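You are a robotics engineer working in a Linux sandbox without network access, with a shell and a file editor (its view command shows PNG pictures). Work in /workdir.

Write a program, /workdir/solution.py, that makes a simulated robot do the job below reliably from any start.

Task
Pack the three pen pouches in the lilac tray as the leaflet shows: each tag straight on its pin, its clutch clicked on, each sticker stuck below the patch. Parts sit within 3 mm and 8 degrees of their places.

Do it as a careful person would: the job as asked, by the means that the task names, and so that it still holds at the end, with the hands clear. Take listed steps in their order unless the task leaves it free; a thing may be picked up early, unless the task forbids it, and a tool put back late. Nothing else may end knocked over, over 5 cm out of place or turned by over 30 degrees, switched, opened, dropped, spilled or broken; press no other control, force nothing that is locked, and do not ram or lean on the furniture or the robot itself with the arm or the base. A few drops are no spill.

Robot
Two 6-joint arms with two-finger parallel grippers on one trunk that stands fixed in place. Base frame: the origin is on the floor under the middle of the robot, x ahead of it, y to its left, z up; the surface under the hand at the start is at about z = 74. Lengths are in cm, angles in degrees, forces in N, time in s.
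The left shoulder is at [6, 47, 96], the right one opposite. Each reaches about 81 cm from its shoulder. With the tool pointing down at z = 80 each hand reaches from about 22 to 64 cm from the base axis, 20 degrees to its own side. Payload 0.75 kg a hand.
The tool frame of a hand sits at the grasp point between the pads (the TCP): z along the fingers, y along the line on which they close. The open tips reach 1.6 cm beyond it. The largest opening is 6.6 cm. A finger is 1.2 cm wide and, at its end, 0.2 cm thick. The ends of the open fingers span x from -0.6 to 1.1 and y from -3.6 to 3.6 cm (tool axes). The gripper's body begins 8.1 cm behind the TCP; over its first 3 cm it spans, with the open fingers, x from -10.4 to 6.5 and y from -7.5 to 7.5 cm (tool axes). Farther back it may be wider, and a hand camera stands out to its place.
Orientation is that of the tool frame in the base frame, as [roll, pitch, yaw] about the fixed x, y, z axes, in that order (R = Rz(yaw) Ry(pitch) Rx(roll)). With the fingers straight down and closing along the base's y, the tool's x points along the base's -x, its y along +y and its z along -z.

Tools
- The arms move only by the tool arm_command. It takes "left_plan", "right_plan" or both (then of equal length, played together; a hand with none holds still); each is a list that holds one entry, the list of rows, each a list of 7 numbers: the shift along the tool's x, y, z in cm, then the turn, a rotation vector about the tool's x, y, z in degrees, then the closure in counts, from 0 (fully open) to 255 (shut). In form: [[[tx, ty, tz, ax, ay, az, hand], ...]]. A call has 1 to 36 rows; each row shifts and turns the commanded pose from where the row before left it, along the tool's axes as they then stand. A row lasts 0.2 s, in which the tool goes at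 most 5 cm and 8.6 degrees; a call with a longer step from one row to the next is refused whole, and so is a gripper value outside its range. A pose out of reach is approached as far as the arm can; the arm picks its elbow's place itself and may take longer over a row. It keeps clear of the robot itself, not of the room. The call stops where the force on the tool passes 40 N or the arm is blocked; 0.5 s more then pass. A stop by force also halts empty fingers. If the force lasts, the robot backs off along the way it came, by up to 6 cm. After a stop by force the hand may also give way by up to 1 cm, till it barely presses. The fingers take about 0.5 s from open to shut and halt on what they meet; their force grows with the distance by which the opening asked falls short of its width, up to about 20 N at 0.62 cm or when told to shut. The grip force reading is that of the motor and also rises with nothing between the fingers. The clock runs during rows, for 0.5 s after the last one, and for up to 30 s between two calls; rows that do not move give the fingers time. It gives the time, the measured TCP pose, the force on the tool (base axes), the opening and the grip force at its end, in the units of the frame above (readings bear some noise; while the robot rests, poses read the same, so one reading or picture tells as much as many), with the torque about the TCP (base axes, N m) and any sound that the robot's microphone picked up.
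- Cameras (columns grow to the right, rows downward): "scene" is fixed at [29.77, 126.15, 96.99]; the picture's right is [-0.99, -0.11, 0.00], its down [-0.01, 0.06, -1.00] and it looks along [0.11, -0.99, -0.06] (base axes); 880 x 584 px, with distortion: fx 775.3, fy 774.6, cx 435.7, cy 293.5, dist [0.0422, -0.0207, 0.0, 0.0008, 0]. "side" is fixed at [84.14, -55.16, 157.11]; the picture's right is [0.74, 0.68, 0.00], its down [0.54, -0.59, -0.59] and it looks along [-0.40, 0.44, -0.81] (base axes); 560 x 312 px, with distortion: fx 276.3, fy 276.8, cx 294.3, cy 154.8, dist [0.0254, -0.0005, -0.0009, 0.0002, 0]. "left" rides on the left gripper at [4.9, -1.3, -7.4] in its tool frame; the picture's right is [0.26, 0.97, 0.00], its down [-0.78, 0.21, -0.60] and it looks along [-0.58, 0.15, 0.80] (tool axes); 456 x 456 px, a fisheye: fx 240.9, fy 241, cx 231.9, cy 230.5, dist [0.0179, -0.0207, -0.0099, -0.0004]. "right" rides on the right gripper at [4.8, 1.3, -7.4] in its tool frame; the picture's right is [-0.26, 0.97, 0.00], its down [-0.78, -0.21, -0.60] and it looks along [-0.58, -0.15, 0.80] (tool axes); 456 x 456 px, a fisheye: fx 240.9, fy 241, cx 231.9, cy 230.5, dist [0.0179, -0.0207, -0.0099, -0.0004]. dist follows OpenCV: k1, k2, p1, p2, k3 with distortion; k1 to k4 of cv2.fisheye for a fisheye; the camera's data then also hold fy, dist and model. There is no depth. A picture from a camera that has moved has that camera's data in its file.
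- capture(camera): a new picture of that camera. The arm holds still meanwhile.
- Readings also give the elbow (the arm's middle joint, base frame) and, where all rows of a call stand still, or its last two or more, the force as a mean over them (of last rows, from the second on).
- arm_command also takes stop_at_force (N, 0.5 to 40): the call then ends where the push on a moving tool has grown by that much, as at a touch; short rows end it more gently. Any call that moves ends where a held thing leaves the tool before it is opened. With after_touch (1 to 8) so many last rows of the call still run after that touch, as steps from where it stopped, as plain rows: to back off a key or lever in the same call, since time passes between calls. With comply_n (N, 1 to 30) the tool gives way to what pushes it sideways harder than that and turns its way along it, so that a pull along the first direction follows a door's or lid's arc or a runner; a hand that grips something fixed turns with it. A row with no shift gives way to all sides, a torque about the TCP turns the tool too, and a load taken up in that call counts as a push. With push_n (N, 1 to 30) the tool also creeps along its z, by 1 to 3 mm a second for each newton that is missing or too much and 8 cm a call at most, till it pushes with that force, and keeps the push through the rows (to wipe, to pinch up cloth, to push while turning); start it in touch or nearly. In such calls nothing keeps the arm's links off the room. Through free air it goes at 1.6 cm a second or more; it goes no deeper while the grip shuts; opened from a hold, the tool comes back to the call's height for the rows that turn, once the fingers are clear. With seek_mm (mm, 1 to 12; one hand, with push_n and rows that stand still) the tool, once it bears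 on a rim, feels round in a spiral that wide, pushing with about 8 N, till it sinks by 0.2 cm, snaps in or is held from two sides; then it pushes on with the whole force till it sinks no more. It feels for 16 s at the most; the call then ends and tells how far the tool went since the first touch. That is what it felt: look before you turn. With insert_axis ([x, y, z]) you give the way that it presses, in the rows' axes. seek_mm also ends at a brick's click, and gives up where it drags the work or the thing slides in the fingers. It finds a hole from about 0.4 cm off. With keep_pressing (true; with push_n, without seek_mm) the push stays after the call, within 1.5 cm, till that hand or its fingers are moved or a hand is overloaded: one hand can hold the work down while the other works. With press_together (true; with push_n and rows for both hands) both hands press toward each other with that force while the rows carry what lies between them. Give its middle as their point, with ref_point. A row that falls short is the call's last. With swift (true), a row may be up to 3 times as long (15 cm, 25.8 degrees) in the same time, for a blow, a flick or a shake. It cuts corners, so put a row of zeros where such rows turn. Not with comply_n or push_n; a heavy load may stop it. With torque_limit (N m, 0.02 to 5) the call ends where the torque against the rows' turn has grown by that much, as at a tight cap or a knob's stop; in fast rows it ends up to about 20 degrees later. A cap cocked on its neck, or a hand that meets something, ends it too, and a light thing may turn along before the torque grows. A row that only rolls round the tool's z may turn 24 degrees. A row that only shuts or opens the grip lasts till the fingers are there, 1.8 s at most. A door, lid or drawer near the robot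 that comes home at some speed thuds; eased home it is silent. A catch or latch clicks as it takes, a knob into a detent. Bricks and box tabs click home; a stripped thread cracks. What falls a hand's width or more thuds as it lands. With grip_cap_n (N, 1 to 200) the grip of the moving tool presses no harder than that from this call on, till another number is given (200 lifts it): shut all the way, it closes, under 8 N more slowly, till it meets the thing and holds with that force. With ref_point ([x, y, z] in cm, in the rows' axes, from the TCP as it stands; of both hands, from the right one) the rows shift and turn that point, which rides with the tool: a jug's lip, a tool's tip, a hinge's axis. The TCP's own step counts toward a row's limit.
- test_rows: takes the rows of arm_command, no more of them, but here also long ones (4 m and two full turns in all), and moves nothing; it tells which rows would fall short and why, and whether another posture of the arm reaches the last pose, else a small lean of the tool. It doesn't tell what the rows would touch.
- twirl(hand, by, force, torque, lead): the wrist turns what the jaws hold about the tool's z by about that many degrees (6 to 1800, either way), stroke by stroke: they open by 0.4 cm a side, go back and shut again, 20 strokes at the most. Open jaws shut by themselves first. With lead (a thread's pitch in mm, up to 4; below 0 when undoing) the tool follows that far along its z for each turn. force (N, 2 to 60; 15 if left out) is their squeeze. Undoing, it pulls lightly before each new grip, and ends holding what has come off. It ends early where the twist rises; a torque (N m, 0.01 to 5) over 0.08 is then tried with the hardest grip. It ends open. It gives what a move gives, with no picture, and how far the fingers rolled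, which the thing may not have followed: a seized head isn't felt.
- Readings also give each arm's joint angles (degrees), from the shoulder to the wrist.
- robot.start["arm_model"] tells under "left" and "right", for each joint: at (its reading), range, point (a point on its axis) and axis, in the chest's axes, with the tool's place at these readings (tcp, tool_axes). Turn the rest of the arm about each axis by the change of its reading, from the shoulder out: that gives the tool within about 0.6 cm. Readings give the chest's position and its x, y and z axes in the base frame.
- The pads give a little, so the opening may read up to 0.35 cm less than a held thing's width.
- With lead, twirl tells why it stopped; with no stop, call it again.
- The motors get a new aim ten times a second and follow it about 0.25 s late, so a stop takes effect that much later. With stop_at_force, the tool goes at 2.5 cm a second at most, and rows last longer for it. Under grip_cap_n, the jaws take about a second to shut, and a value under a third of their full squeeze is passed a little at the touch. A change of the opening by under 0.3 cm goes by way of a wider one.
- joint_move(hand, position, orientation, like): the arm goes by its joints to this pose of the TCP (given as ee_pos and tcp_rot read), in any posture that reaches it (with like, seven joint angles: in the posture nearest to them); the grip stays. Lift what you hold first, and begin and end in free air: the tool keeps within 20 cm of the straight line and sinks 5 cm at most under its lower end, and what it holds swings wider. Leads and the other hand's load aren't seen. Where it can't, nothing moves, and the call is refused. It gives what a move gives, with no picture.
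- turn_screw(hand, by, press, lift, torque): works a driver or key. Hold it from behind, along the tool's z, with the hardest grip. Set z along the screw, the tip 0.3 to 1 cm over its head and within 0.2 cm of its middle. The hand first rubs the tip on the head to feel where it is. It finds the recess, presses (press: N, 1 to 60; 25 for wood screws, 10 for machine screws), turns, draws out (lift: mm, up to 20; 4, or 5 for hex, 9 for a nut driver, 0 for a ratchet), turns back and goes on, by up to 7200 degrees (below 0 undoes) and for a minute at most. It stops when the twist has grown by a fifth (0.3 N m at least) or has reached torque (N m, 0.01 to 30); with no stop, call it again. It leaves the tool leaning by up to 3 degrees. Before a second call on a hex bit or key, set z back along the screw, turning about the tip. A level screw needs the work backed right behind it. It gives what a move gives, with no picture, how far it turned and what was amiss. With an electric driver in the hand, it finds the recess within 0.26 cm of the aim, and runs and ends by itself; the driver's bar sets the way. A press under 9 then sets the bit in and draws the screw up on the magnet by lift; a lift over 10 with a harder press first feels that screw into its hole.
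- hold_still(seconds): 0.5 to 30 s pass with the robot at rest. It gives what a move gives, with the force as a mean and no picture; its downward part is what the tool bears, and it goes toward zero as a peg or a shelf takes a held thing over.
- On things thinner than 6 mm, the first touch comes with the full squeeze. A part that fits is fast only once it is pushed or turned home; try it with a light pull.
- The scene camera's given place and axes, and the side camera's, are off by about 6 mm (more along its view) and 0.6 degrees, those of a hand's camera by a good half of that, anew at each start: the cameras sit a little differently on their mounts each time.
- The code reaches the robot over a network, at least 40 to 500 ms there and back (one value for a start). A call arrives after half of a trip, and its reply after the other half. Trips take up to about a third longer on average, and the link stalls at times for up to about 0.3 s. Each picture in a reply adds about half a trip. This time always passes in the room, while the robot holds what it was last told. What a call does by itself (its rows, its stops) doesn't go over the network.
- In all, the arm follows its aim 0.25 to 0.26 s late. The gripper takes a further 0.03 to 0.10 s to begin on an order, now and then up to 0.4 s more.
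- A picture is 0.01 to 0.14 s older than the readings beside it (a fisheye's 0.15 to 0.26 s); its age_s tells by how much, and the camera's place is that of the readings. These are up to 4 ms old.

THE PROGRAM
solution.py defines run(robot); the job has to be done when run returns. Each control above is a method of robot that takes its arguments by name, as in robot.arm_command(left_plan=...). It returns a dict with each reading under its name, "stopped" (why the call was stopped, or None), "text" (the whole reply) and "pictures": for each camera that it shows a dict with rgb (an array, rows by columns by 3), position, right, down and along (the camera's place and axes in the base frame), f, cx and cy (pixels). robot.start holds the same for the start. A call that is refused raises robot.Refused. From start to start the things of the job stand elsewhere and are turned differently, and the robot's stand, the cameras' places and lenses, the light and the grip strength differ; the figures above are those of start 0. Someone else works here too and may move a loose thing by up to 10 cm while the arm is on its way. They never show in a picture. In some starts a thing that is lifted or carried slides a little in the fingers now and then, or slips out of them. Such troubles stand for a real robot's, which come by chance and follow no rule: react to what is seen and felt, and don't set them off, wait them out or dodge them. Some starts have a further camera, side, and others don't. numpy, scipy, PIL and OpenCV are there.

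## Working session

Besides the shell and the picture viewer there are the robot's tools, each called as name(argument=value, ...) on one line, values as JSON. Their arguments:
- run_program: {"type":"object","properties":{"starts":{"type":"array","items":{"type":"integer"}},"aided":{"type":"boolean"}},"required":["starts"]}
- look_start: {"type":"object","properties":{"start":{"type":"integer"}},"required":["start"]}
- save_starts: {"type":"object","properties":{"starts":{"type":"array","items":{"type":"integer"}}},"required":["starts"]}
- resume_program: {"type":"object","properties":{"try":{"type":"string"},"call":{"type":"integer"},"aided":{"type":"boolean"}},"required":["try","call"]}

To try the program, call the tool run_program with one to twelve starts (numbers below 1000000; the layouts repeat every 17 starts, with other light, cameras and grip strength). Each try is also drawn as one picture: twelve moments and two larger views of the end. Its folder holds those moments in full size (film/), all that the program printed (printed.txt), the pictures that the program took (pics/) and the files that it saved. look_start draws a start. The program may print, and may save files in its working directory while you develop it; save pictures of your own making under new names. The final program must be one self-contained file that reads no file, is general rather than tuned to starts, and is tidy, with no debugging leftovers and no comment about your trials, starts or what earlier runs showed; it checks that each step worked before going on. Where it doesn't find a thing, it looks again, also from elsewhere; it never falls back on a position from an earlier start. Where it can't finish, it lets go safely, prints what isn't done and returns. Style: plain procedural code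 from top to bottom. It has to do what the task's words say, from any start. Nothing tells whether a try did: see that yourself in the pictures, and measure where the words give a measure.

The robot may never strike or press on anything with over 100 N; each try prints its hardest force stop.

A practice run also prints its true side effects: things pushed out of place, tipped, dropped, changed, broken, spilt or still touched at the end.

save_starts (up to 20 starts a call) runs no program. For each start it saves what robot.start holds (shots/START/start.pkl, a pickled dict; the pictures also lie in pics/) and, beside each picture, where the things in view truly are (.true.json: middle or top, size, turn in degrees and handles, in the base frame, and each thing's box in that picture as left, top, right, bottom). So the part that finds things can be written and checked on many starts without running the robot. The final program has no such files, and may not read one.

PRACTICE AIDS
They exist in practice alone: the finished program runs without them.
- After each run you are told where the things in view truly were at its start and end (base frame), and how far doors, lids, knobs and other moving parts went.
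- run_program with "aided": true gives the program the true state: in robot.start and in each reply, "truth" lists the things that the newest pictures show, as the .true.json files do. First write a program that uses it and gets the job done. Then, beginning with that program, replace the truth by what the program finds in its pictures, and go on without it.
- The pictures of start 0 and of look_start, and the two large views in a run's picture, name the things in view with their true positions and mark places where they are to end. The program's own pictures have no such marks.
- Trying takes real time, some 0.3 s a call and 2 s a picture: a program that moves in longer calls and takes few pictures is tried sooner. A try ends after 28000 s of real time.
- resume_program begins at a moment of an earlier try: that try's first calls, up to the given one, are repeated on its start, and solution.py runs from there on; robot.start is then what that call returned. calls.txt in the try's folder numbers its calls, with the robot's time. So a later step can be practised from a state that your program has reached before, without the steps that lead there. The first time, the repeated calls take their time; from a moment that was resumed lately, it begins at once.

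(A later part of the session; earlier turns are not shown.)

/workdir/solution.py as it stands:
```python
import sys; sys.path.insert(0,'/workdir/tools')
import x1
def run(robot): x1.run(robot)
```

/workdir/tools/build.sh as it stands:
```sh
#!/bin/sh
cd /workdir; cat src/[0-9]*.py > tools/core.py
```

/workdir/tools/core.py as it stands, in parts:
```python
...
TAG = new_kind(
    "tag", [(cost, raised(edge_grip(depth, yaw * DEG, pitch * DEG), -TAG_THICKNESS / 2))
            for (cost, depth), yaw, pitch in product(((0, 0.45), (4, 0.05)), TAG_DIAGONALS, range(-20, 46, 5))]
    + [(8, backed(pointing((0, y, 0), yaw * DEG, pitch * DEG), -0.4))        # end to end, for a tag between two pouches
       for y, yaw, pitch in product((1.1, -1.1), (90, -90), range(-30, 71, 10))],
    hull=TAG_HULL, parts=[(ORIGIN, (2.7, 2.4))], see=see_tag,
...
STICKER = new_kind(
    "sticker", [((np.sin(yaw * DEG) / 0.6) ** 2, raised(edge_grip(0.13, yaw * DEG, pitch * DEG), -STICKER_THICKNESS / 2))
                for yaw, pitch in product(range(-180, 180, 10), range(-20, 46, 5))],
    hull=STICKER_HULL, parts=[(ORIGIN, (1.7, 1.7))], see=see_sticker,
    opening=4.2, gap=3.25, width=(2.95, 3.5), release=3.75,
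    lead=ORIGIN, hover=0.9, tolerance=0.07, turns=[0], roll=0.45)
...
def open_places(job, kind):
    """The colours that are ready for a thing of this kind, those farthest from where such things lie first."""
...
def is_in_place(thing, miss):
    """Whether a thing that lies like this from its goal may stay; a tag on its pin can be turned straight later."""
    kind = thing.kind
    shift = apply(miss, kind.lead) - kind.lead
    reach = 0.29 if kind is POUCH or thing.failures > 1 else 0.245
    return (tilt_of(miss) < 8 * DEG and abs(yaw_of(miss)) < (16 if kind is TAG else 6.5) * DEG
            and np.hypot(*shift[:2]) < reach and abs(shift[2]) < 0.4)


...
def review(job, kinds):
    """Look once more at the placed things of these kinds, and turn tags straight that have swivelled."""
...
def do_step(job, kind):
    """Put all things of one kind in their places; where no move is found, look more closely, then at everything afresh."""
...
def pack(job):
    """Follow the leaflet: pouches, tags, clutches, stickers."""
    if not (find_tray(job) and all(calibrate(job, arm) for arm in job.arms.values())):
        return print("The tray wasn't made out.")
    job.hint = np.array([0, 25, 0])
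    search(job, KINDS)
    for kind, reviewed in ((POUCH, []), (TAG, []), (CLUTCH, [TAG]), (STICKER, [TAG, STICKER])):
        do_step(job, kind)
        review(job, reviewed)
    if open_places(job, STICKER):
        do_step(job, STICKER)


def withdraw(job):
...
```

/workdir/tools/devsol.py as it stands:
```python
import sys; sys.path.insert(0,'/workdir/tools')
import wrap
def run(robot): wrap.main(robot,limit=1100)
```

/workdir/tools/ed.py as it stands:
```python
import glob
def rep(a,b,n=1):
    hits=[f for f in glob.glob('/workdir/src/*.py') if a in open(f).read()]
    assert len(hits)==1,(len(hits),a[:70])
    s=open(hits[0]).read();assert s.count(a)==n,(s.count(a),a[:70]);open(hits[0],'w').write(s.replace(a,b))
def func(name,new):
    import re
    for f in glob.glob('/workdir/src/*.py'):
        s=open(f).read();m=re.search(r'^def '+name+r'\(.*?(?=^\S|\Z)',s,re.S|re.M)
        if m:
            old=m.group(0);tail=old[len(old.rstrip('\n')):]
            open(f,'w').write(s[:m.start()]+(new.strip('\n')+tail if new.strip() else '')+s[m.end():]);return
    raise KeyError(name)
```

run_program(starts=[31001,31002,31003,31004,31005,31006,31007,31008,31009,31010], aided=true)

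```text
start 31001: the program ran to its end; ended at 1819 s after 914 calls; force stops 0; side effects: none; picture: runs/068_start31001/film.png
truly, at the start (base frame, cm): black pen pouch middle [52.2, 19.4, 76.1], turned -95.0 degrees; small hang tag middle [35.9, -46.5, 76.2], turned -87.0 degrees; domed sticker middle [35.9, -61.1, 76.3], turned -90.0 degrees; blue pen pouch middle [30.7, -4.8, 77.0], turned -55.0 degrees; small hang tag middle [42.5, -46.5, 76.2], turned -94.0 degrees; domed sticker middle [42.5, -61.1, 76.3], turned -90.0 degrees; red pen pouch middle [50.2, 0.8, 77.0], turned 117.0 degrees; small hang tag middle [49.1, -46.5, 76.2], turned -88.0 degrees; domed sticker middle [49.1, -61.1, 76.3], turned -90.0 degrees; pin clutch middle [27.9, -26.3, 74.6], turned 157.0 degrees; pin clutch middle [55.5, -56.4, 74.6], turned 23.0 degrees; pin clutch middle [41.8, -69.6, 74.6], turned -98.0 degrees; lilac packing tray middle [43.3, -27.5, 75.7], turned -90.0 degrees; green work board middle [42.5, -27.5, 75.0], turned -90.0 degrees
truly, at the end (base frame, cm): black pen pouch middle [43.7, -19.7, 77.4], turned -89.0 degrees; small hang tag middle [36.0, -46.5, 76.2], turned -87.0 degrees; domed sticker middle [38.8, -35.8, 78.6], turned -91.0 degrees; blue pen pouch middle [43.8, -27.7, 77.4], turned -90.0 degrees; small hang tag middle [42.6, -46.5, 76.2], turned -94.0 degrees; domed sticker middle [38.6, -27.7, 78.6], turned -89.0 degrees; red pen pouch middle [43.8, -35.7, 77.4], turned -89.0 degrees; small hang tag middle [49.2, -46.5, 76.2], turned -88.0 degrees; domed sticker middle [38.6, -19.6, 78.6], turned -90.0 degrees; pin clutch middle [27.9, -26.3, 74.6], turned 157.0 degrees; pin clutch middle [55.5, -56.4, 74.6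], turned 23.0 degrees; pin clutch middle [41.8, -69.6, 74.6], turned -98.0 degrees; green work board middle [42.6, -27.5, 75.0], turned -90.0 degrees; lilac packing tray middle [43.7, -27.6, 75.7], turned -90.0 degrees
Not done: the red pouch's tag isn't in its place.
Not done: the blue pouch's tag isn't in its place.
Not done: the black pouch's tag isn't in its place.
Not done: the red pouch's clutch isn't in its place.
Not done: the blue pouch's clutch isn't in its place.
Not done: the black pouch's clutch isn't in its place.
calls 914 views 113 real 1368 cpu 38 home 6

start 31002: the program ran to its end; ended at 2091 s after 1000 calls; force stops 0; side effects: none; picture: runs/068_start31002/film.png
truly, at the start (base frame, cm): black pen pouch middle [52.1, 24.0, 77.0], turned -88.0 degrees; small hang tag middle [45.9, -21.5, 76.2], turned -87.0 degrees; domed sticker middle [45.9, -36.1, 76.3], turned -90.0 degrees; blue pen pouch middle [52.5, 15.5, 77.0], turned -91.0 degrees; small hang tag middle [52.5, -21.5, 76.2], turned -94.0 degrees; domed sticker middle [52.5, -36.1, 76.3], turned -90.0 degrees; red pen pouch middle [44.6, 32.6, 77.0], turned 80.0 degrees; small hang tag middle [59.1, -21.5, 76.2], turned -88.0 degrees; domed sticker middle [59.1, -36.1, 76.3], turned -90.0 degrees; pin clutch middle [54.4, -45.4, 74.6], turned -69.0 degrees; pin clutch middle [36.3, -6.8, 74.6], turned 44.0 degrees; pin clutch middle [68.2, -31.4, 74.6], turned -132.0 degrees; lilac packing tray middle [53.3, -2.5, 75.7], turned -90.0 degrees; green work board middle [52.5, -2.5, 75.0], turned -90.0 degrees
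truly, at the end (base frame, cm): black pen pouch middle [53.7, 4.8, 77.4], turned -90.0 degrees; small hang tag middle [46.0, -21.5, 76.2], turned -87.0 degrees; domed sticker middle [48.6, -11.0, 78.6], turned -90.0 degrees; blue pen pouch middle [53.7, -3.0, 77.4], turned -90.0 degrees; small hang tag middle [52.6, -21.5, 76.2], turned -94.0 degrees; domed sticker middle [48.5, -3.1, 78.6], turned -90.0 degrees; red pen pouch middle [53.7, -11.1, 77.4], turned -89.0 degrees; small hang tag middle [59.2, -21.5, 76.2], turned -88.0 degrees; domed sticker middle [48.4, 4.9, 78.6], turned -90.0 degrees; pin clutch middle [54.4, -45.4, 74.6], turned -69.0 degrees; pin clutch middle [36.3, -6.8, 74.6], turned 44.0 degrees; pin clutch middle [68.2, -31.4, 74.6], turned -132.0 degrees; green work board middle [52.6, -2.5, 75.0], turned -90.0 degrees; lilac packing tray middle [53.6, -3.0, 75.7], turned -90.0 degrees; tagging leaflet middle [87.7, -3.4, 87.3], turned -79.0 degrees
truly, parts that move: brown mailer left front ear turns from 90 (shut) to 0 (open) degrees: -0 at the start, -0 to -0 on the way, -0 at the end; brown mailer front wall turns from 90 (shut) to 0 (open) degrees: 0 at the start, 0 to 0 on the way, 0 at the end
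aborted
calls 1000 views 113 real 1478 cpu 41 home 5

start 31003: the program ran to its end; ended at 2245 s after 971 calls; force stops 0; side effects: none; picture: runs/068_start31003/film.png
truly, at the start (base frame, cm): black pen pouch middle [33.7, 22.7, 77.0], turned -57.0 degrees; small hang tag middle [35.9, -26.5, 76.2], turned -87.0 degrees; domed sticker middle [35.9, -41.1, 76.3], turned -90.0 degrees; blue pen pouch middle [42.5, 10.5, 77.0], turned -91.0 degrees; small hang tag middle [42.5, -26.5, 76.2], turned -94.0 degrees; domed sticker middle [42.5, -41.1, 76.3], turned -90.0 degrees; red pen pouch middle [52.3, 26.0, 77.0], turned -90.0 degrees; small hang tag middle [49.1, -26.5, 76.2], turned -88.0 degrees; domed sticker middle [49.1, -41.1, 76.3], turned -90.0 degrees; pin clutch middle [57.5, -13.5, 74.6], turned -37.0 degrees; pin clutch middle [31.0, -41.1, 75.5], turned 140.0 degrees; pin clutch middle [55.5, -32.0, 74.7], turned 77.0 degrees; lilac packing tray middle [43.3, -7.5, 75.7], turned -90.0 degrees; green work board middle [42.5, -7.5, 75.0], turned -90.0 degrees; tagging leaflet middle [79.6, 2.6, 87.3], turned -91.0 degrees
truly, at the end (base frame, cm): black pen pouch middle [44.0, 0.5, 77.4], turned -90.0 degrees; small hang tag middle [36.0, -26.5, 76.2], turned -87.0 degrees; domed sticker middle [38.9, -15.3, 78.6], turned -90.0 degrees; blue pen pouch middle [44.0, -7.3, 77.4], turned -90.0 degrees; small hang tag middle [42.6, -26.5, 76.2], turned -94.0 degrees; domed sticker middle [38.8, -7.4, 78.6], turned -90.0 degrees; red pen pouch middle [44.0, -15.3, 77.4], turned -90.0 degrees; small hang tag middle [49.2, -26.5, 76.2], turned -88.0 degrees; domed sticker middle [38.9, 0.4, 78.6], turned -89.0 degrees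; pin clutch middle [57.5, -13.5, 74.6], turned -37.0 degrees; pin clutch middle [31.1, -41.1, 75.5], turned 140.0 degrees; pin clutch middle [55.5, -32.0, 74.7], turned 77.0 degrees
Not done: the red pouch's tag isn't in its place.
Not done: the blue pouch's tag isn't in its place.
Not done: the black pouch's tag isn't in its place.
Not done: the red pouch's clutch isn't in its place.
Not done: the blue pouch's clutch isn't in its place.
Not done: the black pouch's clutch isn't in its place.
calls 971 views 114 real 1643 cpu 44 home 6

start 31004: the program ran to its end; ended at 2025 s after 977 calls; force stops 0; side effects: none; picture: runs/068_start31004/film.png
truly, at the start (base frame, cm): black pen pouch middle [42.1, 19.0, 77.0], turned -88.0 degrees; small hang tag middle [35.9, -26.5, 76.2], turned -87.0 degrees; domed sticker middle [35.9, -41.1, 76.3], turned -90.0 degrees; blue pen pouch middle [53.1, 10.9, 77.0], turned 83.0 degrees; small hang tag middle [42.5, -26.5, 76.2], turned -94.0 degrees; domed sticker middle [42.5, -41.1, 76.3], turned -90.0 degrees; red pen pouch middle [50.9, 28.9, 77.0], turned 112.0 degrees; small hang tag middle [49.1, -26.5, 76.2], turned -88.0 degrees; domed sticker middle [49.1, -41.1, 76.3], turned -90.0 degrees; pin clutch middle [55.4, -36.2, 74.6], turned -115.0 degrees; pin clutch middle [58.0, -42.7, 74.6], turned -86.0 degrees; pin clutch middle [57.9, -25.4, 74.6], turned 162.0 degrees; lilac packing tray middle [43.3, -7.5, 75.7], turned -90.0 degrees; green work board middle [42.5, -7.5, 75.0], turned -90.0 degrees
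truly, at the end (base frame, cm): black pen pouch middle [43.9, 0.5, 77.4], turned -90.0 degrees; small hang tag middle [36.0, -26.5, 76.2], turned -87.0 degrees; domed sticker middle [38.6, -15.1, 78.6], turned -89.0 degrees; blue pen pouch middle [43.9, -7.3, 77.4], turned -90.0 degrees; small hang tag middle [42.6, -26.5, 76.2], turned -94.0 degrees; domed sticker middle [38.8, -7.2, 78.6], turned -91.0 degrees; red pen pouch middle [43.7, -15.3, 77.4], turned -90.0 degrees; small hang tag middle [49.2, -26.5, 76.2], turned -88.0 degrees; domed sticker middle [38.9, 0.4, 78.6], turned -89.0 degrees; pin clutch middle [55.4, -36.2, 74.6], turned -115.0 degrees; pin clutch middle [58.0, -42.7, 74.6], turned -86.0 degrees; pin clutch middle [57.9, -25.4, 74.6], turned 162.0 degrees
Not done: the red pouch's tag isn't in its place.
Not done: the blue pouch's tag isn't in its place.
Not done: the black pouch's tag isn't in its place.
Not done: the red pouch's clutch isn't in its place.
Not done: the blue pouch's clutch isn't in its place.
Not done: the black pouch's clutch isn't in its place.
calls 977 views 114 real 1436 cpu 45 home 6

start 31005: the program ran to its end; ended at 2252 s after 947 calls; force stops 0; side effects: none; picture: runs/068_start31005/film.png
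truly, at the start (base frame, cm): black pen pouch middle [44.0, 15.1, 77.0], turned -85.0 degrees; small hang tag middle [40.9, -31.5, 76.2], turned -87.0 degrees; domed sticker middle [40.9, -46.1, 76.3], turned -90.0 degrees; blue pen pouch middle [51.2, 5.0, 77.0], turned -85.0 degrees; small hang tag middle [47.5, -31.5, 76.2], turned -94.0 degrees; domed sticker middle [47.5, -46.1, 76.3], turned -90.0 degrees; red pen pouch middle [48.7, 27.3, 76.9], turned 59.0 degrees; small hang tag middle [54.1, -31.5, 76.2], turned -88.0 degrees; domed sticker middle [54.1, -46.1, 76.3], turned -90.0 degrees; pin clutch middle [29.1, -40.4, 74.6], turned 136.0 degrees; pin clutch middle [62.2, -23.9, 74.6], turned 171.0 degrees; pin clutch middle [60.4, -19.3, 74.6], turned -127.0 degrees; lilac packing tray middle [48.3, -12.5, 75.7], turned -90.0 degrees; green work board middle [47.5, -12.5, 75.0], turned -90.0 degrees
truly, at the end (base frame, cm): black pen pouch middle [49.3, -4.1, 77.4], turned -90.0 degrees; small hang tag middle [41.0, -31.5, 76.2], turned -87.0 degrees; domed sticker middle [44.1, -12.0, 78.6], turned -91.0 degrees; blue pen pouch middle [49.2, -12.1, 77.4], turned -90.0 degrees; small hang tag middle [47.6, -31.5, 76.2], turned -94.0 degrees; domed sticker middle [44.2, -19.8, 78.6], turned -90.0 degrees; red pen pouch middle [49.1, -20.1, 77.4], turned -91.0 degrees; small hang tag middle [54.2, -31.5, 76.2], turned -88.0 degrees; domed sticker middle [44.3, -4.0, 78.6], turned -89.0 degrees; pin clutch middle [29.1, -40.4, 74.6], turned 136.0 degrees; pin clutch middle [62.2, -23.9, 74.6], turned 171.0 degrees; pin clutch middle [60.4, -19.3, 74.6], turned -127.0 degrees
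Not done: the red pouch's tag isn't in its place.
Not done: the blue pouch's tag isn't in its place.
Not done: the black pouch's tag isn't in its place.
Not done: the red pouch's clutch isn't in its place.
Not done: the blue pouch's clutch isn't in its place.
Not done: the black pouch's clutch isn't in its place.
Not done: the red pouch's sticker isn't in its place.
calls 947 views 118 real 1545 cpu 57 home 5

start 31006: the program ran to its end; ended at 1968 s after 924 calls; force stops 0; side effects: none; picture: runs/068_start31006/film.png
truly, at the start (base frame, cm): black pen pouch middle [36.8, 32.8, 76.1], turned 65.0 degrees; small hang tag middle [35.9, -31.5, 76.2], turned -87.0 degrees; domed sticker middle [35.9, -46.1, 76.3], turned -90.0 degrees; blue pen pouch middle [44.6, 7.4, 77.0], turned -92.0 degrees; small hang tag middle [42.5, -31.5, 76.2], turned -94.0 degrees; domed sticker middle [42.5, -46.1, 76.3], turned -90.0 degrees; red pen pouch middle [49.2, 19.5, 77.0], turned 81.0 degrees; small hang tag middle [49.1, -31.5, 76.2], turned -88.0 degrees; domed sticker middle [49.1, -46.1, 76.3], turned -90.0 degrees; pin clutch middle [57.3, -41.7, 74.6], turned -97.0 degrees; pin clutch middle [52.0, -38.9, 75.5], turned 124.0 degrees; pin clutch middle [60.0, -31.7, 74.6], turned -132.0 degrees; lilac packing tray middle [43.3, -12.5, 75.7], turned -90.0 degrees; green work board middle [42.5, -12.5, 75.0], turned -90.0 degrees
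truly, at the end (base frame, cm): black pen pouch middle [44.3, -3.9, 77.4], turned -90.0 degrees; small hang tag middle [36.0, -31.4, 76.2], turned -87.0 degrees; domed sticker middle [39.2, -20.0, 78.6], turned -90.0 degrees; blue pen pouch middle [44.3, -11.8, 77.4], turned -90.0 degrees; small hang tag middle [42.6, -31.4, 76.2], turned -94.0 degrees; domed sticker middle [39.2, -3.8, 78.7], turned -90.0 degrees; red pen pouch middle [44.2, -20.0, 77.4], turned -90.0 degrees; small hang tag middle [49.2, -31.4, 76.2], turned -88.0 degrees; domed sticker middle [39.2, -11.8, 78.6], turned -90.0 degrees; pin clutch middle [57.3, -41.7, 74.6], turned -97.0 degrees; pin clutch middle [52.1, -38.9, 75.5], turned 124.0 degrees; pin clutch middle [60.0, -31.7, 74.6], turned -132.0 degrees; green work board middle [42.6, -12.5, 75.0], turned -90.0 degrees
Not done: the red pouch's tag isn't in its place.
Not done: the blue pouch's tag isn't in its place.
Not done: the black pouch's tag isn't in its place.
Not done: the red pouch's clutch isn't in its place.
Not done: the blue pouch's clutch isn't in its place.
Not done: the black pouch's clutch isn't in its place.
Not done: the red pouch's sticker isn't in its place.
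calls 924 views 110 real 1493 cpu 47 home 5

start 31007: the program ran to its end; ended at 1879 s after 940 calls; force stops 0; side effects: none; picture: runs/068_start31007/film.png
truly, at the start (base frame, cm): black pen pouch middle [36.1, 18.1, 77.0], turned -174.0 degrees; small hang tag middle [35.9, -31.5, 76.2], turned -87.0 degrees; domed sticker middle [35.9, -46.1, 76.3], turned -90.0 degrees; blue pen pouch middle [42.5, 5.5, 77.0], turned -91.0 degrees; small hang tag middle [42.5, -31.5, 76.2], turned -94.0 degrees; domed sticker middle [42.5, -46.1, 76.3], turned -90.0 degrees; red pen pouch middle [47.4, 28.1, 76.8], turned -12.0 degrees; small hang tag middle [49.1, -31.5, 76.2], turned -88.0 degrees; domed sticker middle [49.1, -46.1, 76.3], turned -90.0 degrees; pin clutch middle [58.1, -17.5, 74.6], turned -150.0 degrees; pin clutch middle [31.1, -57.0, 74.6], turned -156.0 degrees; pin clutch middle [51.0, -26.9, 75.5], turned -92.0 degrees; lilac packing tray middle [43.3, -12.5, 75.7], turned -90.0 degrees; green work board middle [42.5, -12.5, 75.0], turned -90.0 degrees
truly, at the end (base frame, cm): black pen pouch middle [43.8, -4.2, 77.4], turned -90.0 degrees; small hang tag middle [36.0, -31.5, 76.2], turned -87.0 degrees; domed sticker middle [38.8, -20.1, 78.6], turned -90.0 degrees; blue pen pouch middle [43.9, -12.3, 77.4], turned -89.0 degrees; small hang tag middle [42.6, -31.5, 76.2], turned -94.0 degrees; domed sticker middle [38.8, -4.2, 78.6], turned -88.0 degrees; red pen pouch middle [43.9, -20.3, 77.4], turned -90.0 degrees; small hang tag middle [49.2, -31.5, 76.2], turned -88.0 degrees; domed sticker middle [38.8, -12.2, 78.6], turned -88.0 degrees; pin clutch middle [58.1, -17.5, 74.6], turned -150.0 degrees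; pin clutch middle [31.1, -57.0, 74.6], turned -156.0 degrees; pin clutch middle [51.1, -26.9, 75.5], turned -92.0 degrees; green work board middle [42.6, -12.5, 75.0], turned -90.0 degrees; lilac packing tray middle [43.8, -12.2, 75.7], turned -90.0 degrees
Not done: the red pouch's tag isn't in its place.
Not done: the blue pouch's tag isn't in its place.
Not done: the black pouch's tag isn't in its place.
Not done: the red pouch's clutch isn't in its place.
Not done: the blue pouch's clutch isn't in its place.
Not done: the black pouch's clutch isn't in its place.
calls 940 views 113 real 1385 cpu 42 home 6

start 31008: the program ran to its end; ended at 1990 s after 910 calls; force stops 0; side effects: none; picture: runs/068_start31008/film.png
truly, at the start (base frame, cm): black pen pouch middle [42.1, 14.0, 77.0], turned -88.0 degrees; small hang tag middle [35.9, -31.5, 76.2], turned -87.0 degrees; domed sticker middle [35.9, -46.1, 76.3], turned -90.0 degrees; blue pen pouch middle [42.5, 5.5, 77.0], turned -91.0 degrees; small hang tag middle [42.5, -31.5, 76.2], turned -94.0 degrees; domed sticker middle [42.5, -46.1, 76.3], turned -90.0 degrees; red pen pouch middle [47.0, 30.0, 76.1], turned -83.0 degrees; small hang tag middle [49.1, -31.5, 76.2], turned -88.0 degrees; domed sticker middle [49.1, -46.1, 76.3], turned -90.0 degrees; pin clutch middle [45.8, -39.8, 75.5], turned 151.0 degrees; pin clutch middle [31.9, -47.5, 75.5], turned 128.0 degrees; lilac packing tray middle [43.3, -12.5, 75.7], turned -90.0 degrees; green work board middle [42.5, -12.5, 75.0], turned -90.0 degrees
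truly, at the end (base frame, cm): black pen pouch middle [44.2, -3.9, 77.4], turned -90.0 degrees; small hang tag middle [36.0, -31.5, 76.2], turned -87.0 degrees; domed sticker middle [39.1, -11.8, 78.6], turned -91.0 degrees; blue pen pouch middle [44.2, -11.9, 77.4], turned -91.0 degrees; small hang tag middle [42.6, -31.5, 76.2], turned -94.0 degrees; domed sticker middle [39.1, -3.9, 78.6], turned -91.0 degrees; red pen pouch middle [44.0, -20.1, 77.4], turned -90.0 degrees; small hang tag middle [49.2, -31.5, 76.2], turned -88.0 degrees; domed sticker middle [38.8, -20.1, 78.6], turned -90.0 degrees; pin clutch middle [45.9, -39.8, 75.5], turned 151.0 degrees; pin clutch middle [32.0, -47.5, 75.5], turned 128.0 degrees; pin clutch middle [59.0, -52.7, 74.6], turned -105.0 degrees; green work board middle [42.6, -12.5, 75.0], turned -90.0 degrees; lilac packing tray middle [44.0, -12.0, 75.7], turned -91.0 degrees
Not done: the red pouch's tag isn't in its place.
Not done: the blue pouch's tag isn't in its place.
Not done: the black pouch's tag isn't in its place.
Not done: the red pouch's clutch isn't in its place.
Not done: the blue pouch's clutch isn't in its place.
Not done: the black pouch's clutch isn't in its place.
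calls 910 views 111 real 1481 cpu 67 home 6

start 31009: the program ran to its end; ended at 2028 s after 996 calls; force stops 0; side effects: none; picture: runs/068_start31009/film.png
truly, at the start (base frame, cm): black pen pouch middle [51.7, 15.5, 77.0], turned -107.0 degrees; small hang tag middle [40.9, -31.5, 76.2], turned -87.0 degrees; domed sticker middle [40.9, -46.1, 76.3], turned -90.0 degrees; blue pen pouch middle [47.5, 5.5, 77.0], turned -91.0 degrees; small hang tag middle [47.5, -31.5, 76.2], turned -94.0 degrees; domed sticker middle [47.5, -46.1, 76.3], turned -90.0 degrees; red pen pouch middle [48.4, 28.0, 76.8], turned 67.0 degrees; small hang tag middle [54.1, -31.5, 76.2], turned -88.0 degrees; domed sticker middle [54.1, -46.1, 76.3], turned -90.0 degrees; pin clutch middle [31.5, -35.4, 74.6], turned 151.0 degrees; pin clutch middle [69.4, -32.6, 74.6], turned -175.0 degrees; pin clutch middle [33.7, -17.0, 74.6], turned 4.0 degrees; lilac packing tray middle [48.3, -12.5, 75.7], turned -90.0 degrees; green work board middle [47.5, -12.5, 75.0], turned -90.0 degrees
truly, at the end (base frame, cm): black pen pouch middle [49.0, -4.2, 77.4], turned -90.0 degrees; small hang tag middle [41.0, -31.5, 76.2], turned -87.0 degrees; domed sticker middle [43.9, -20.3, 78.6], turned -91.0 degrees; blue pen pouch middle [48.9, -12.3, 77.4], turned -89.0 degrees; small hang tag middle [47.6, -31.5, 76.2], turned -94.0 degrees; domed sticker middle [43.9, -4.1, 78.6], turned -90.0 degrees; red pen pouch middle [49.0, -20.3, 77.4], turned -90.0 degrees; small hang tag middle [54.2, -31.5, 76.2], turned -88.0 degrees; domed sticker middle [43.8, -12.4, 78.6], turned -89.0 degrees; pin clutch middle [31.5, -35.4, 74.6], turned 151.0 degrees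; pin clutch middle [69.4, -32.6, 74.6], turned -175.0 degrees; pin clutch middle [33.7, -17.0, 74.6], turned 4.0 degrees
Not done: the red pouch's tag isn't in its place.
Not done: the blue pouch's tag isn't in its place.
Not done: the black pouch's tag isn't in its place.
Not done: the red pouch's clutch isn't in its place.
Not done: the blue pouch's clutch isn't in its place.
Not done: the black pouch's clutch isn't in its place.
calls 996 views 113 real 1497 cpu 44 home 6

start 31010: the program ran to its end; ended at 2124 s after 1000 calls; force stops 0; side effects: dome sticker is still touched; picture: runs/068_start31010/film.png
truly, at the start (base frame, cm): black pen pouch middle [42.0, 28.5, 77.0], turned 94.0 degrees; small hang tag middle [45.9, -16.5, 76.2], turned -87.0 degrees; domed sticker middle [45.9, -31.1, 76.3], turned -90.0 degrees; blue pen pouch middle [64.9, 27.9, 76.9], turned -78.0 degrees; small hang tag middle [52.5, -16.5, 76.2], turned -94.0 degrees; domed sticker middle [52.5, -31.1, 76.3], turned -90.0 degrees; red pen pouch middle [51.1, 45.1, 76.1], turned -84.0 degrees; small hang tag middle [59.1, -16.5, 76.2], turned -88.0 degrees; domed sticker middle [59.1, -31.1, 76.3], turned -90.0 degrees; pin clutch middle [46.0, -40.8, 74.6], turned 0.0 degrees; pin clutch middle [34.7, -7.5, 74.6], turned 30.0 degrees; pin clutch middle [62.8, -22.6, 75.5], turned -77.0 degrees; lilac packing tray middle [53.3, 2.5, 75.7], turned -90.0 degrees; green work board middle [52.5, 2.5, 75.0], turned -90.0 degrees
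truly, at the end (base frame, cm): black pen pouch middle [54.0, 10.1, 77.4], turned -89.0 degrees; small hang tag middle [46.0, -16.5, 76.2], turned -87.0 degrees; domed sticker middle [49.2, -5.8, 81.1], turned -90.0 degrees; blue pen pouch middle [54.1, 2.1, 77.4], turned -90.0 degrees; small hang tag middle [52.6, -16.5, 76.2], turned -94.0 degrees; domed sticker middle [48.9, 2.0, 78.6], turned -89.0 degrees; red pen pouch middle [54.1, -5.8, 77.4], turned -90.0 degrees; small hang tag middle [59.2, -16.5, 76.2], turned -88.0 degrees; domed sticker middle [49.0, 10.0, 78.6], turned -89.0 degrees; pin clutch middle [34.7, -7.5, 74.6], turned 30.0 degrees; pin clutch middle [62.9, -22.6, 75.5], turned -77.0 degrees; green work board middle [52.6, 2.5, 75.0], turned -90.0 degrees; lilac packing tray middle [53.9, 2.2, 75.7], turned -90.0 degrees; tagging leaflet middle [88.9, -0.7, 87.3], turned -75.0 degrees
aborted
calls 1000 views 112 real 1518 cpu 40 home 5
```

```bash
cd /workdir/tools && cat > t72.py <<'EOF'
import pickle,glob,numpy as np,sys
np.set_printoptions(precision=3,suppress=True,linewidth=160)
R=[dict(r,run=d[-12:-7]) for d in sorted(glob.glob(f'/workdir/runs/{sys.argv[1]}_*/x1.pkl')) for r in pickle.load(open(d,'rb'))]
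for m in sorted({r['mode'] for r in R}):
    rs=[r for r in R if r['mode']==m];lost=[(r['run'],r['call']) for r in rs if r.get('lost')];rs=[r for r in rs if not r.get('lost')]
    E=np.array([r['end'] for r in rs]);L=np.array([r['low'] for r in rs]);D=E[:,:2]-L[:,:2];d=np.hypot(*E[:,:2].T)
    print(m,len(rs),'lost',lost,'F',np.mean([r['F'] for r in rs]).round(1),'low',L.mean(0),L.std(0))
    print('  end',E.mean(0),E.std(0),'dist pct',np.percentile(d,[50,75,90,95,100]),'>.2',(d>.2).mean().round(2),'>.245',(d>.245).mean().round(2),'yaw',np.std([r['yaw'] for r in rs]).round(1))
    print('  shift',D.mean(0),D.std(0),np.histogram(D[:,1],np.arange(-.5,.51,.05))[0], 'fresh',np.round(np.array([x[1] for x,r in zip(D,rs) if r['fresh']]),2))
EOF
python t72.py 068
```

```text
A 61 lost [('31005', 448), ('31005', 816)] F 5.3 low [ 0.026  0.022 -0.008] [0.062 0.073 0.044]
  end [ 0.013  0.02  -0.043] [0.072 0.106 0.044] dist pct [0.098 0.148 0.214 0.229 0.33 ] >.2 0.15 >.245 0.03 yaw 0.9
  shift [-0.012 -0.002] [0.053 0.091] [ 0  0  0  0  1  1  0  4 11 17 15  5  1  4  2  0  0  0  0  0] fresh [ 0.05  0.04 -0.05 -0.22 -0.02  0.18  0.02]
B 55 lost [('31005', 368), ('31006', 455), ('31006', 568), ('31006', 817), ('31006', 923), ('31008', 189), ('31008', 673)] F -1.0 low [-0.    -0.009 -0.005] [0.057 0.068 0.056]
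  end [-0.001  0.009 -0.041] [0.077 0.107 0.037] dist pct [0.092 0.147 0.21  0.243 0.33 ] >.2 0.11 >.245 0.05 yaw 1.6
  shift [-0.001  0.018] [0.062 0.102] [ 0  0  0  1  0  1  1  2  3 13 17  8  2  5  2  0  0  0  0  0] fresh [-0.02 -0.03 -0.03 -0.24  0.04 -0.01  0.05  0.04]
C 62 lost [] F 1.0 low [0.008 0.01  0.011] [0.055 0.05  0.035]
  end [ 0.016  0.018 -0.035] [0.059 0.102 0.035] dist pct [0.094 0.127 0.208 0.249 0.272] >.2 0.11 >.245 0.08 yaw 0.9
  shift [0.008 0.008] [0.037 0.11 ] [ 0  0  0  0  0  2  2  2  7 25 10  5  0  3  3  2  1  0  0  0] fresh [ 0.03  0.01 -0.02 -0.   -0.15 -0.13  0.02]
D 61 lost [] F 5.6 low [ 0.036  0.038 -0.015] [0.061 0.058 0.058]
  end [ 0.022  0.012 -0.042] [0.078 0.098 0.059] dist pct [0.092 0.142 0.19  0.227 0.454] >.2 0.1 >.245 0.02 yaw 0.9
  shift [-0.014 -0.026] [0.064 0.09 ] [ 0  0  0  0  1  0  2  6 14 16 13  6  2  0  0  0  0  1  0  0] fresh [-0.08  0.06  0.04  0.11  0.39  0.   -0.14]
```

```bash
cd /workdir && for a in "31005 448" "31005 816" "31005 368" "31006 455" "31006 568" "31008 189"; do set -- $a; echo "== $a"; awk -v n=$2 '$1>n-16 && $1<=n' runs/068_start$1/trace.txt | cut -c1-150; done
```

```text
== 31005 448
435  home True [-0.   -0.02  0.03] 2c drag 3.0
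441  reached True [ 0.09 -0.03  0.05] F 1.6
443  picked (-0.02,-0.00,-0.08 y0 t0) 3.29
445  held v68 (-0.06,-0.02,0.09 y0 t0) (-6.81,7.92,4.13 y0 t0) T(-6.8,7.9,3.9 y0 t0)
445  patch (0.38,8.09,2.02 y0 t0)
446   !! stopped in row 8 (right hand): the held thing left the tool; the commanded  None ['travel', 'go', 'follow']
448  FORGET sticker
== 31005 816
806  reached True [-0.02  0.02 -0.02] F 2.5
808  picked (-0.03,-0.00,-0.00 y0 t0) 3.27
810  held v104 (0.09,0.01,0.03 y0 t0) (-6.38,7.96,4.08 y1 t1) T(-6.3,8.0,3.9 y1 t2)
810  patch (0.74,8.24,2.06 y-0 t0)
814   !! stopped in row 7 (right hand): the held thing left the tool; the commanded  None ['lower', 'home_in', 'slide']
816  FORGET sticker
== 31005 368
354  home True [ 0.08 -0.01  0.19] 2c drag 3.5
361  reached True [ 0.12  0.   -0.07] F 3.2
363  picked (-0.19,-0.03,-0.02 y0 t0) 3.28
365  held v59 (0.01,-0.00,0.07 y-0 t0) (-7.14,7.83,3.86 y-2 t1) T(-7.1,7.8,3.7 y-2 t1)
365  patch (0.28,8.00,2.01 y-1 t0)
366   !! stopped in row 9 (right hand): the held thing left the tool; the commanded  None ['travel', 'go', 'follow']
368  FORGET sticker
== 31006 455
446  reached True [ 0.11  0.   -0.12] F 3.3
448  picked (-0.15,-0.03,0.07 y0 t0) 3.29
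450  held v64 (0.08,0.01,0.00 y0 t0) (-6.89,7.90,4.21 y1 t0) T(-6.8,7.9,4.0 y1 t2)
450  patch (0.37,8.14,2.04 y0 t0)
453   !! stopped in row 14 (right hand): the held thing left the tool; the commanded None ['lower', 'home_in', 'slide']
455  FORGET sticker
== 31006 568
553  patch (0.43,8.09,2.06 y1 t0)
553  CHECK v74 sticker black True (0.08,0.07,-0.04 y0 t0) T(-4.6,8.1,2.1 y1 t0)
553 MOVE sticker right 1 (-4.75,-7.91,2.30 y1 t0) y11p5 > red y10p5
556  seen v75 True (-4.57,-7.84,2.30 y0 t0) T(-4.6,-7.8,2.1 y1 t0)
558  home True [-0.01  0.06  0.19] 1c drag 3.7
565  reached True [-0.    0.04 -0.13] F 4.5
568  picked None 4.19
568 MOVE sticker right 1 (-4.57,-7.84,2.30 y0 t0) y0p-5 > red y0p-5
== 31008 189
177  seen v39 True (-0.73,-33.76,-0.05 y0 t0) T(-0.8,-33.6,-0.2 y0 t0)
179  home True [0.02 0.12 0.08] 1c drag 3.1
183  reached True [-0.03  0.06  0.03] F 0.3
185  picked (0.02,0.00,-0.01 y0 t0) 3.24
186   !! stopped in row 15 (right hand): the held thing left the tool; the commanded None ['travel', 'go', 'follow']
189  FORGET sticker
```

```bash
cd /workdir && cat > tools/e7.py <<'EOF'
import sys; sys.path.insert(0,'/workdir/tools')
from ed import *
rep('''width=(2.95, 3.5), release=3.75,''','''width=(2.95, 3.5), release=3.62,''')
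rep('''thing.failures > 1 else 0.245
''','''thing.failures > 1 else 0.25 if thing.home or kind is TAG else 0.22
''')
rep('''    if open_places(job, STICKER):
        do_step(job, STICKER)
''','''    if open_places(job, STICKER):
        do_step(job, STICKER)
        review(job, [TAG])
''')
EOF
python tools/e7.py && sh tools/build.sh && awk 'length>128' tools/core.py
cp tools/devsol.py solution.py
```

```text
(no output)
```

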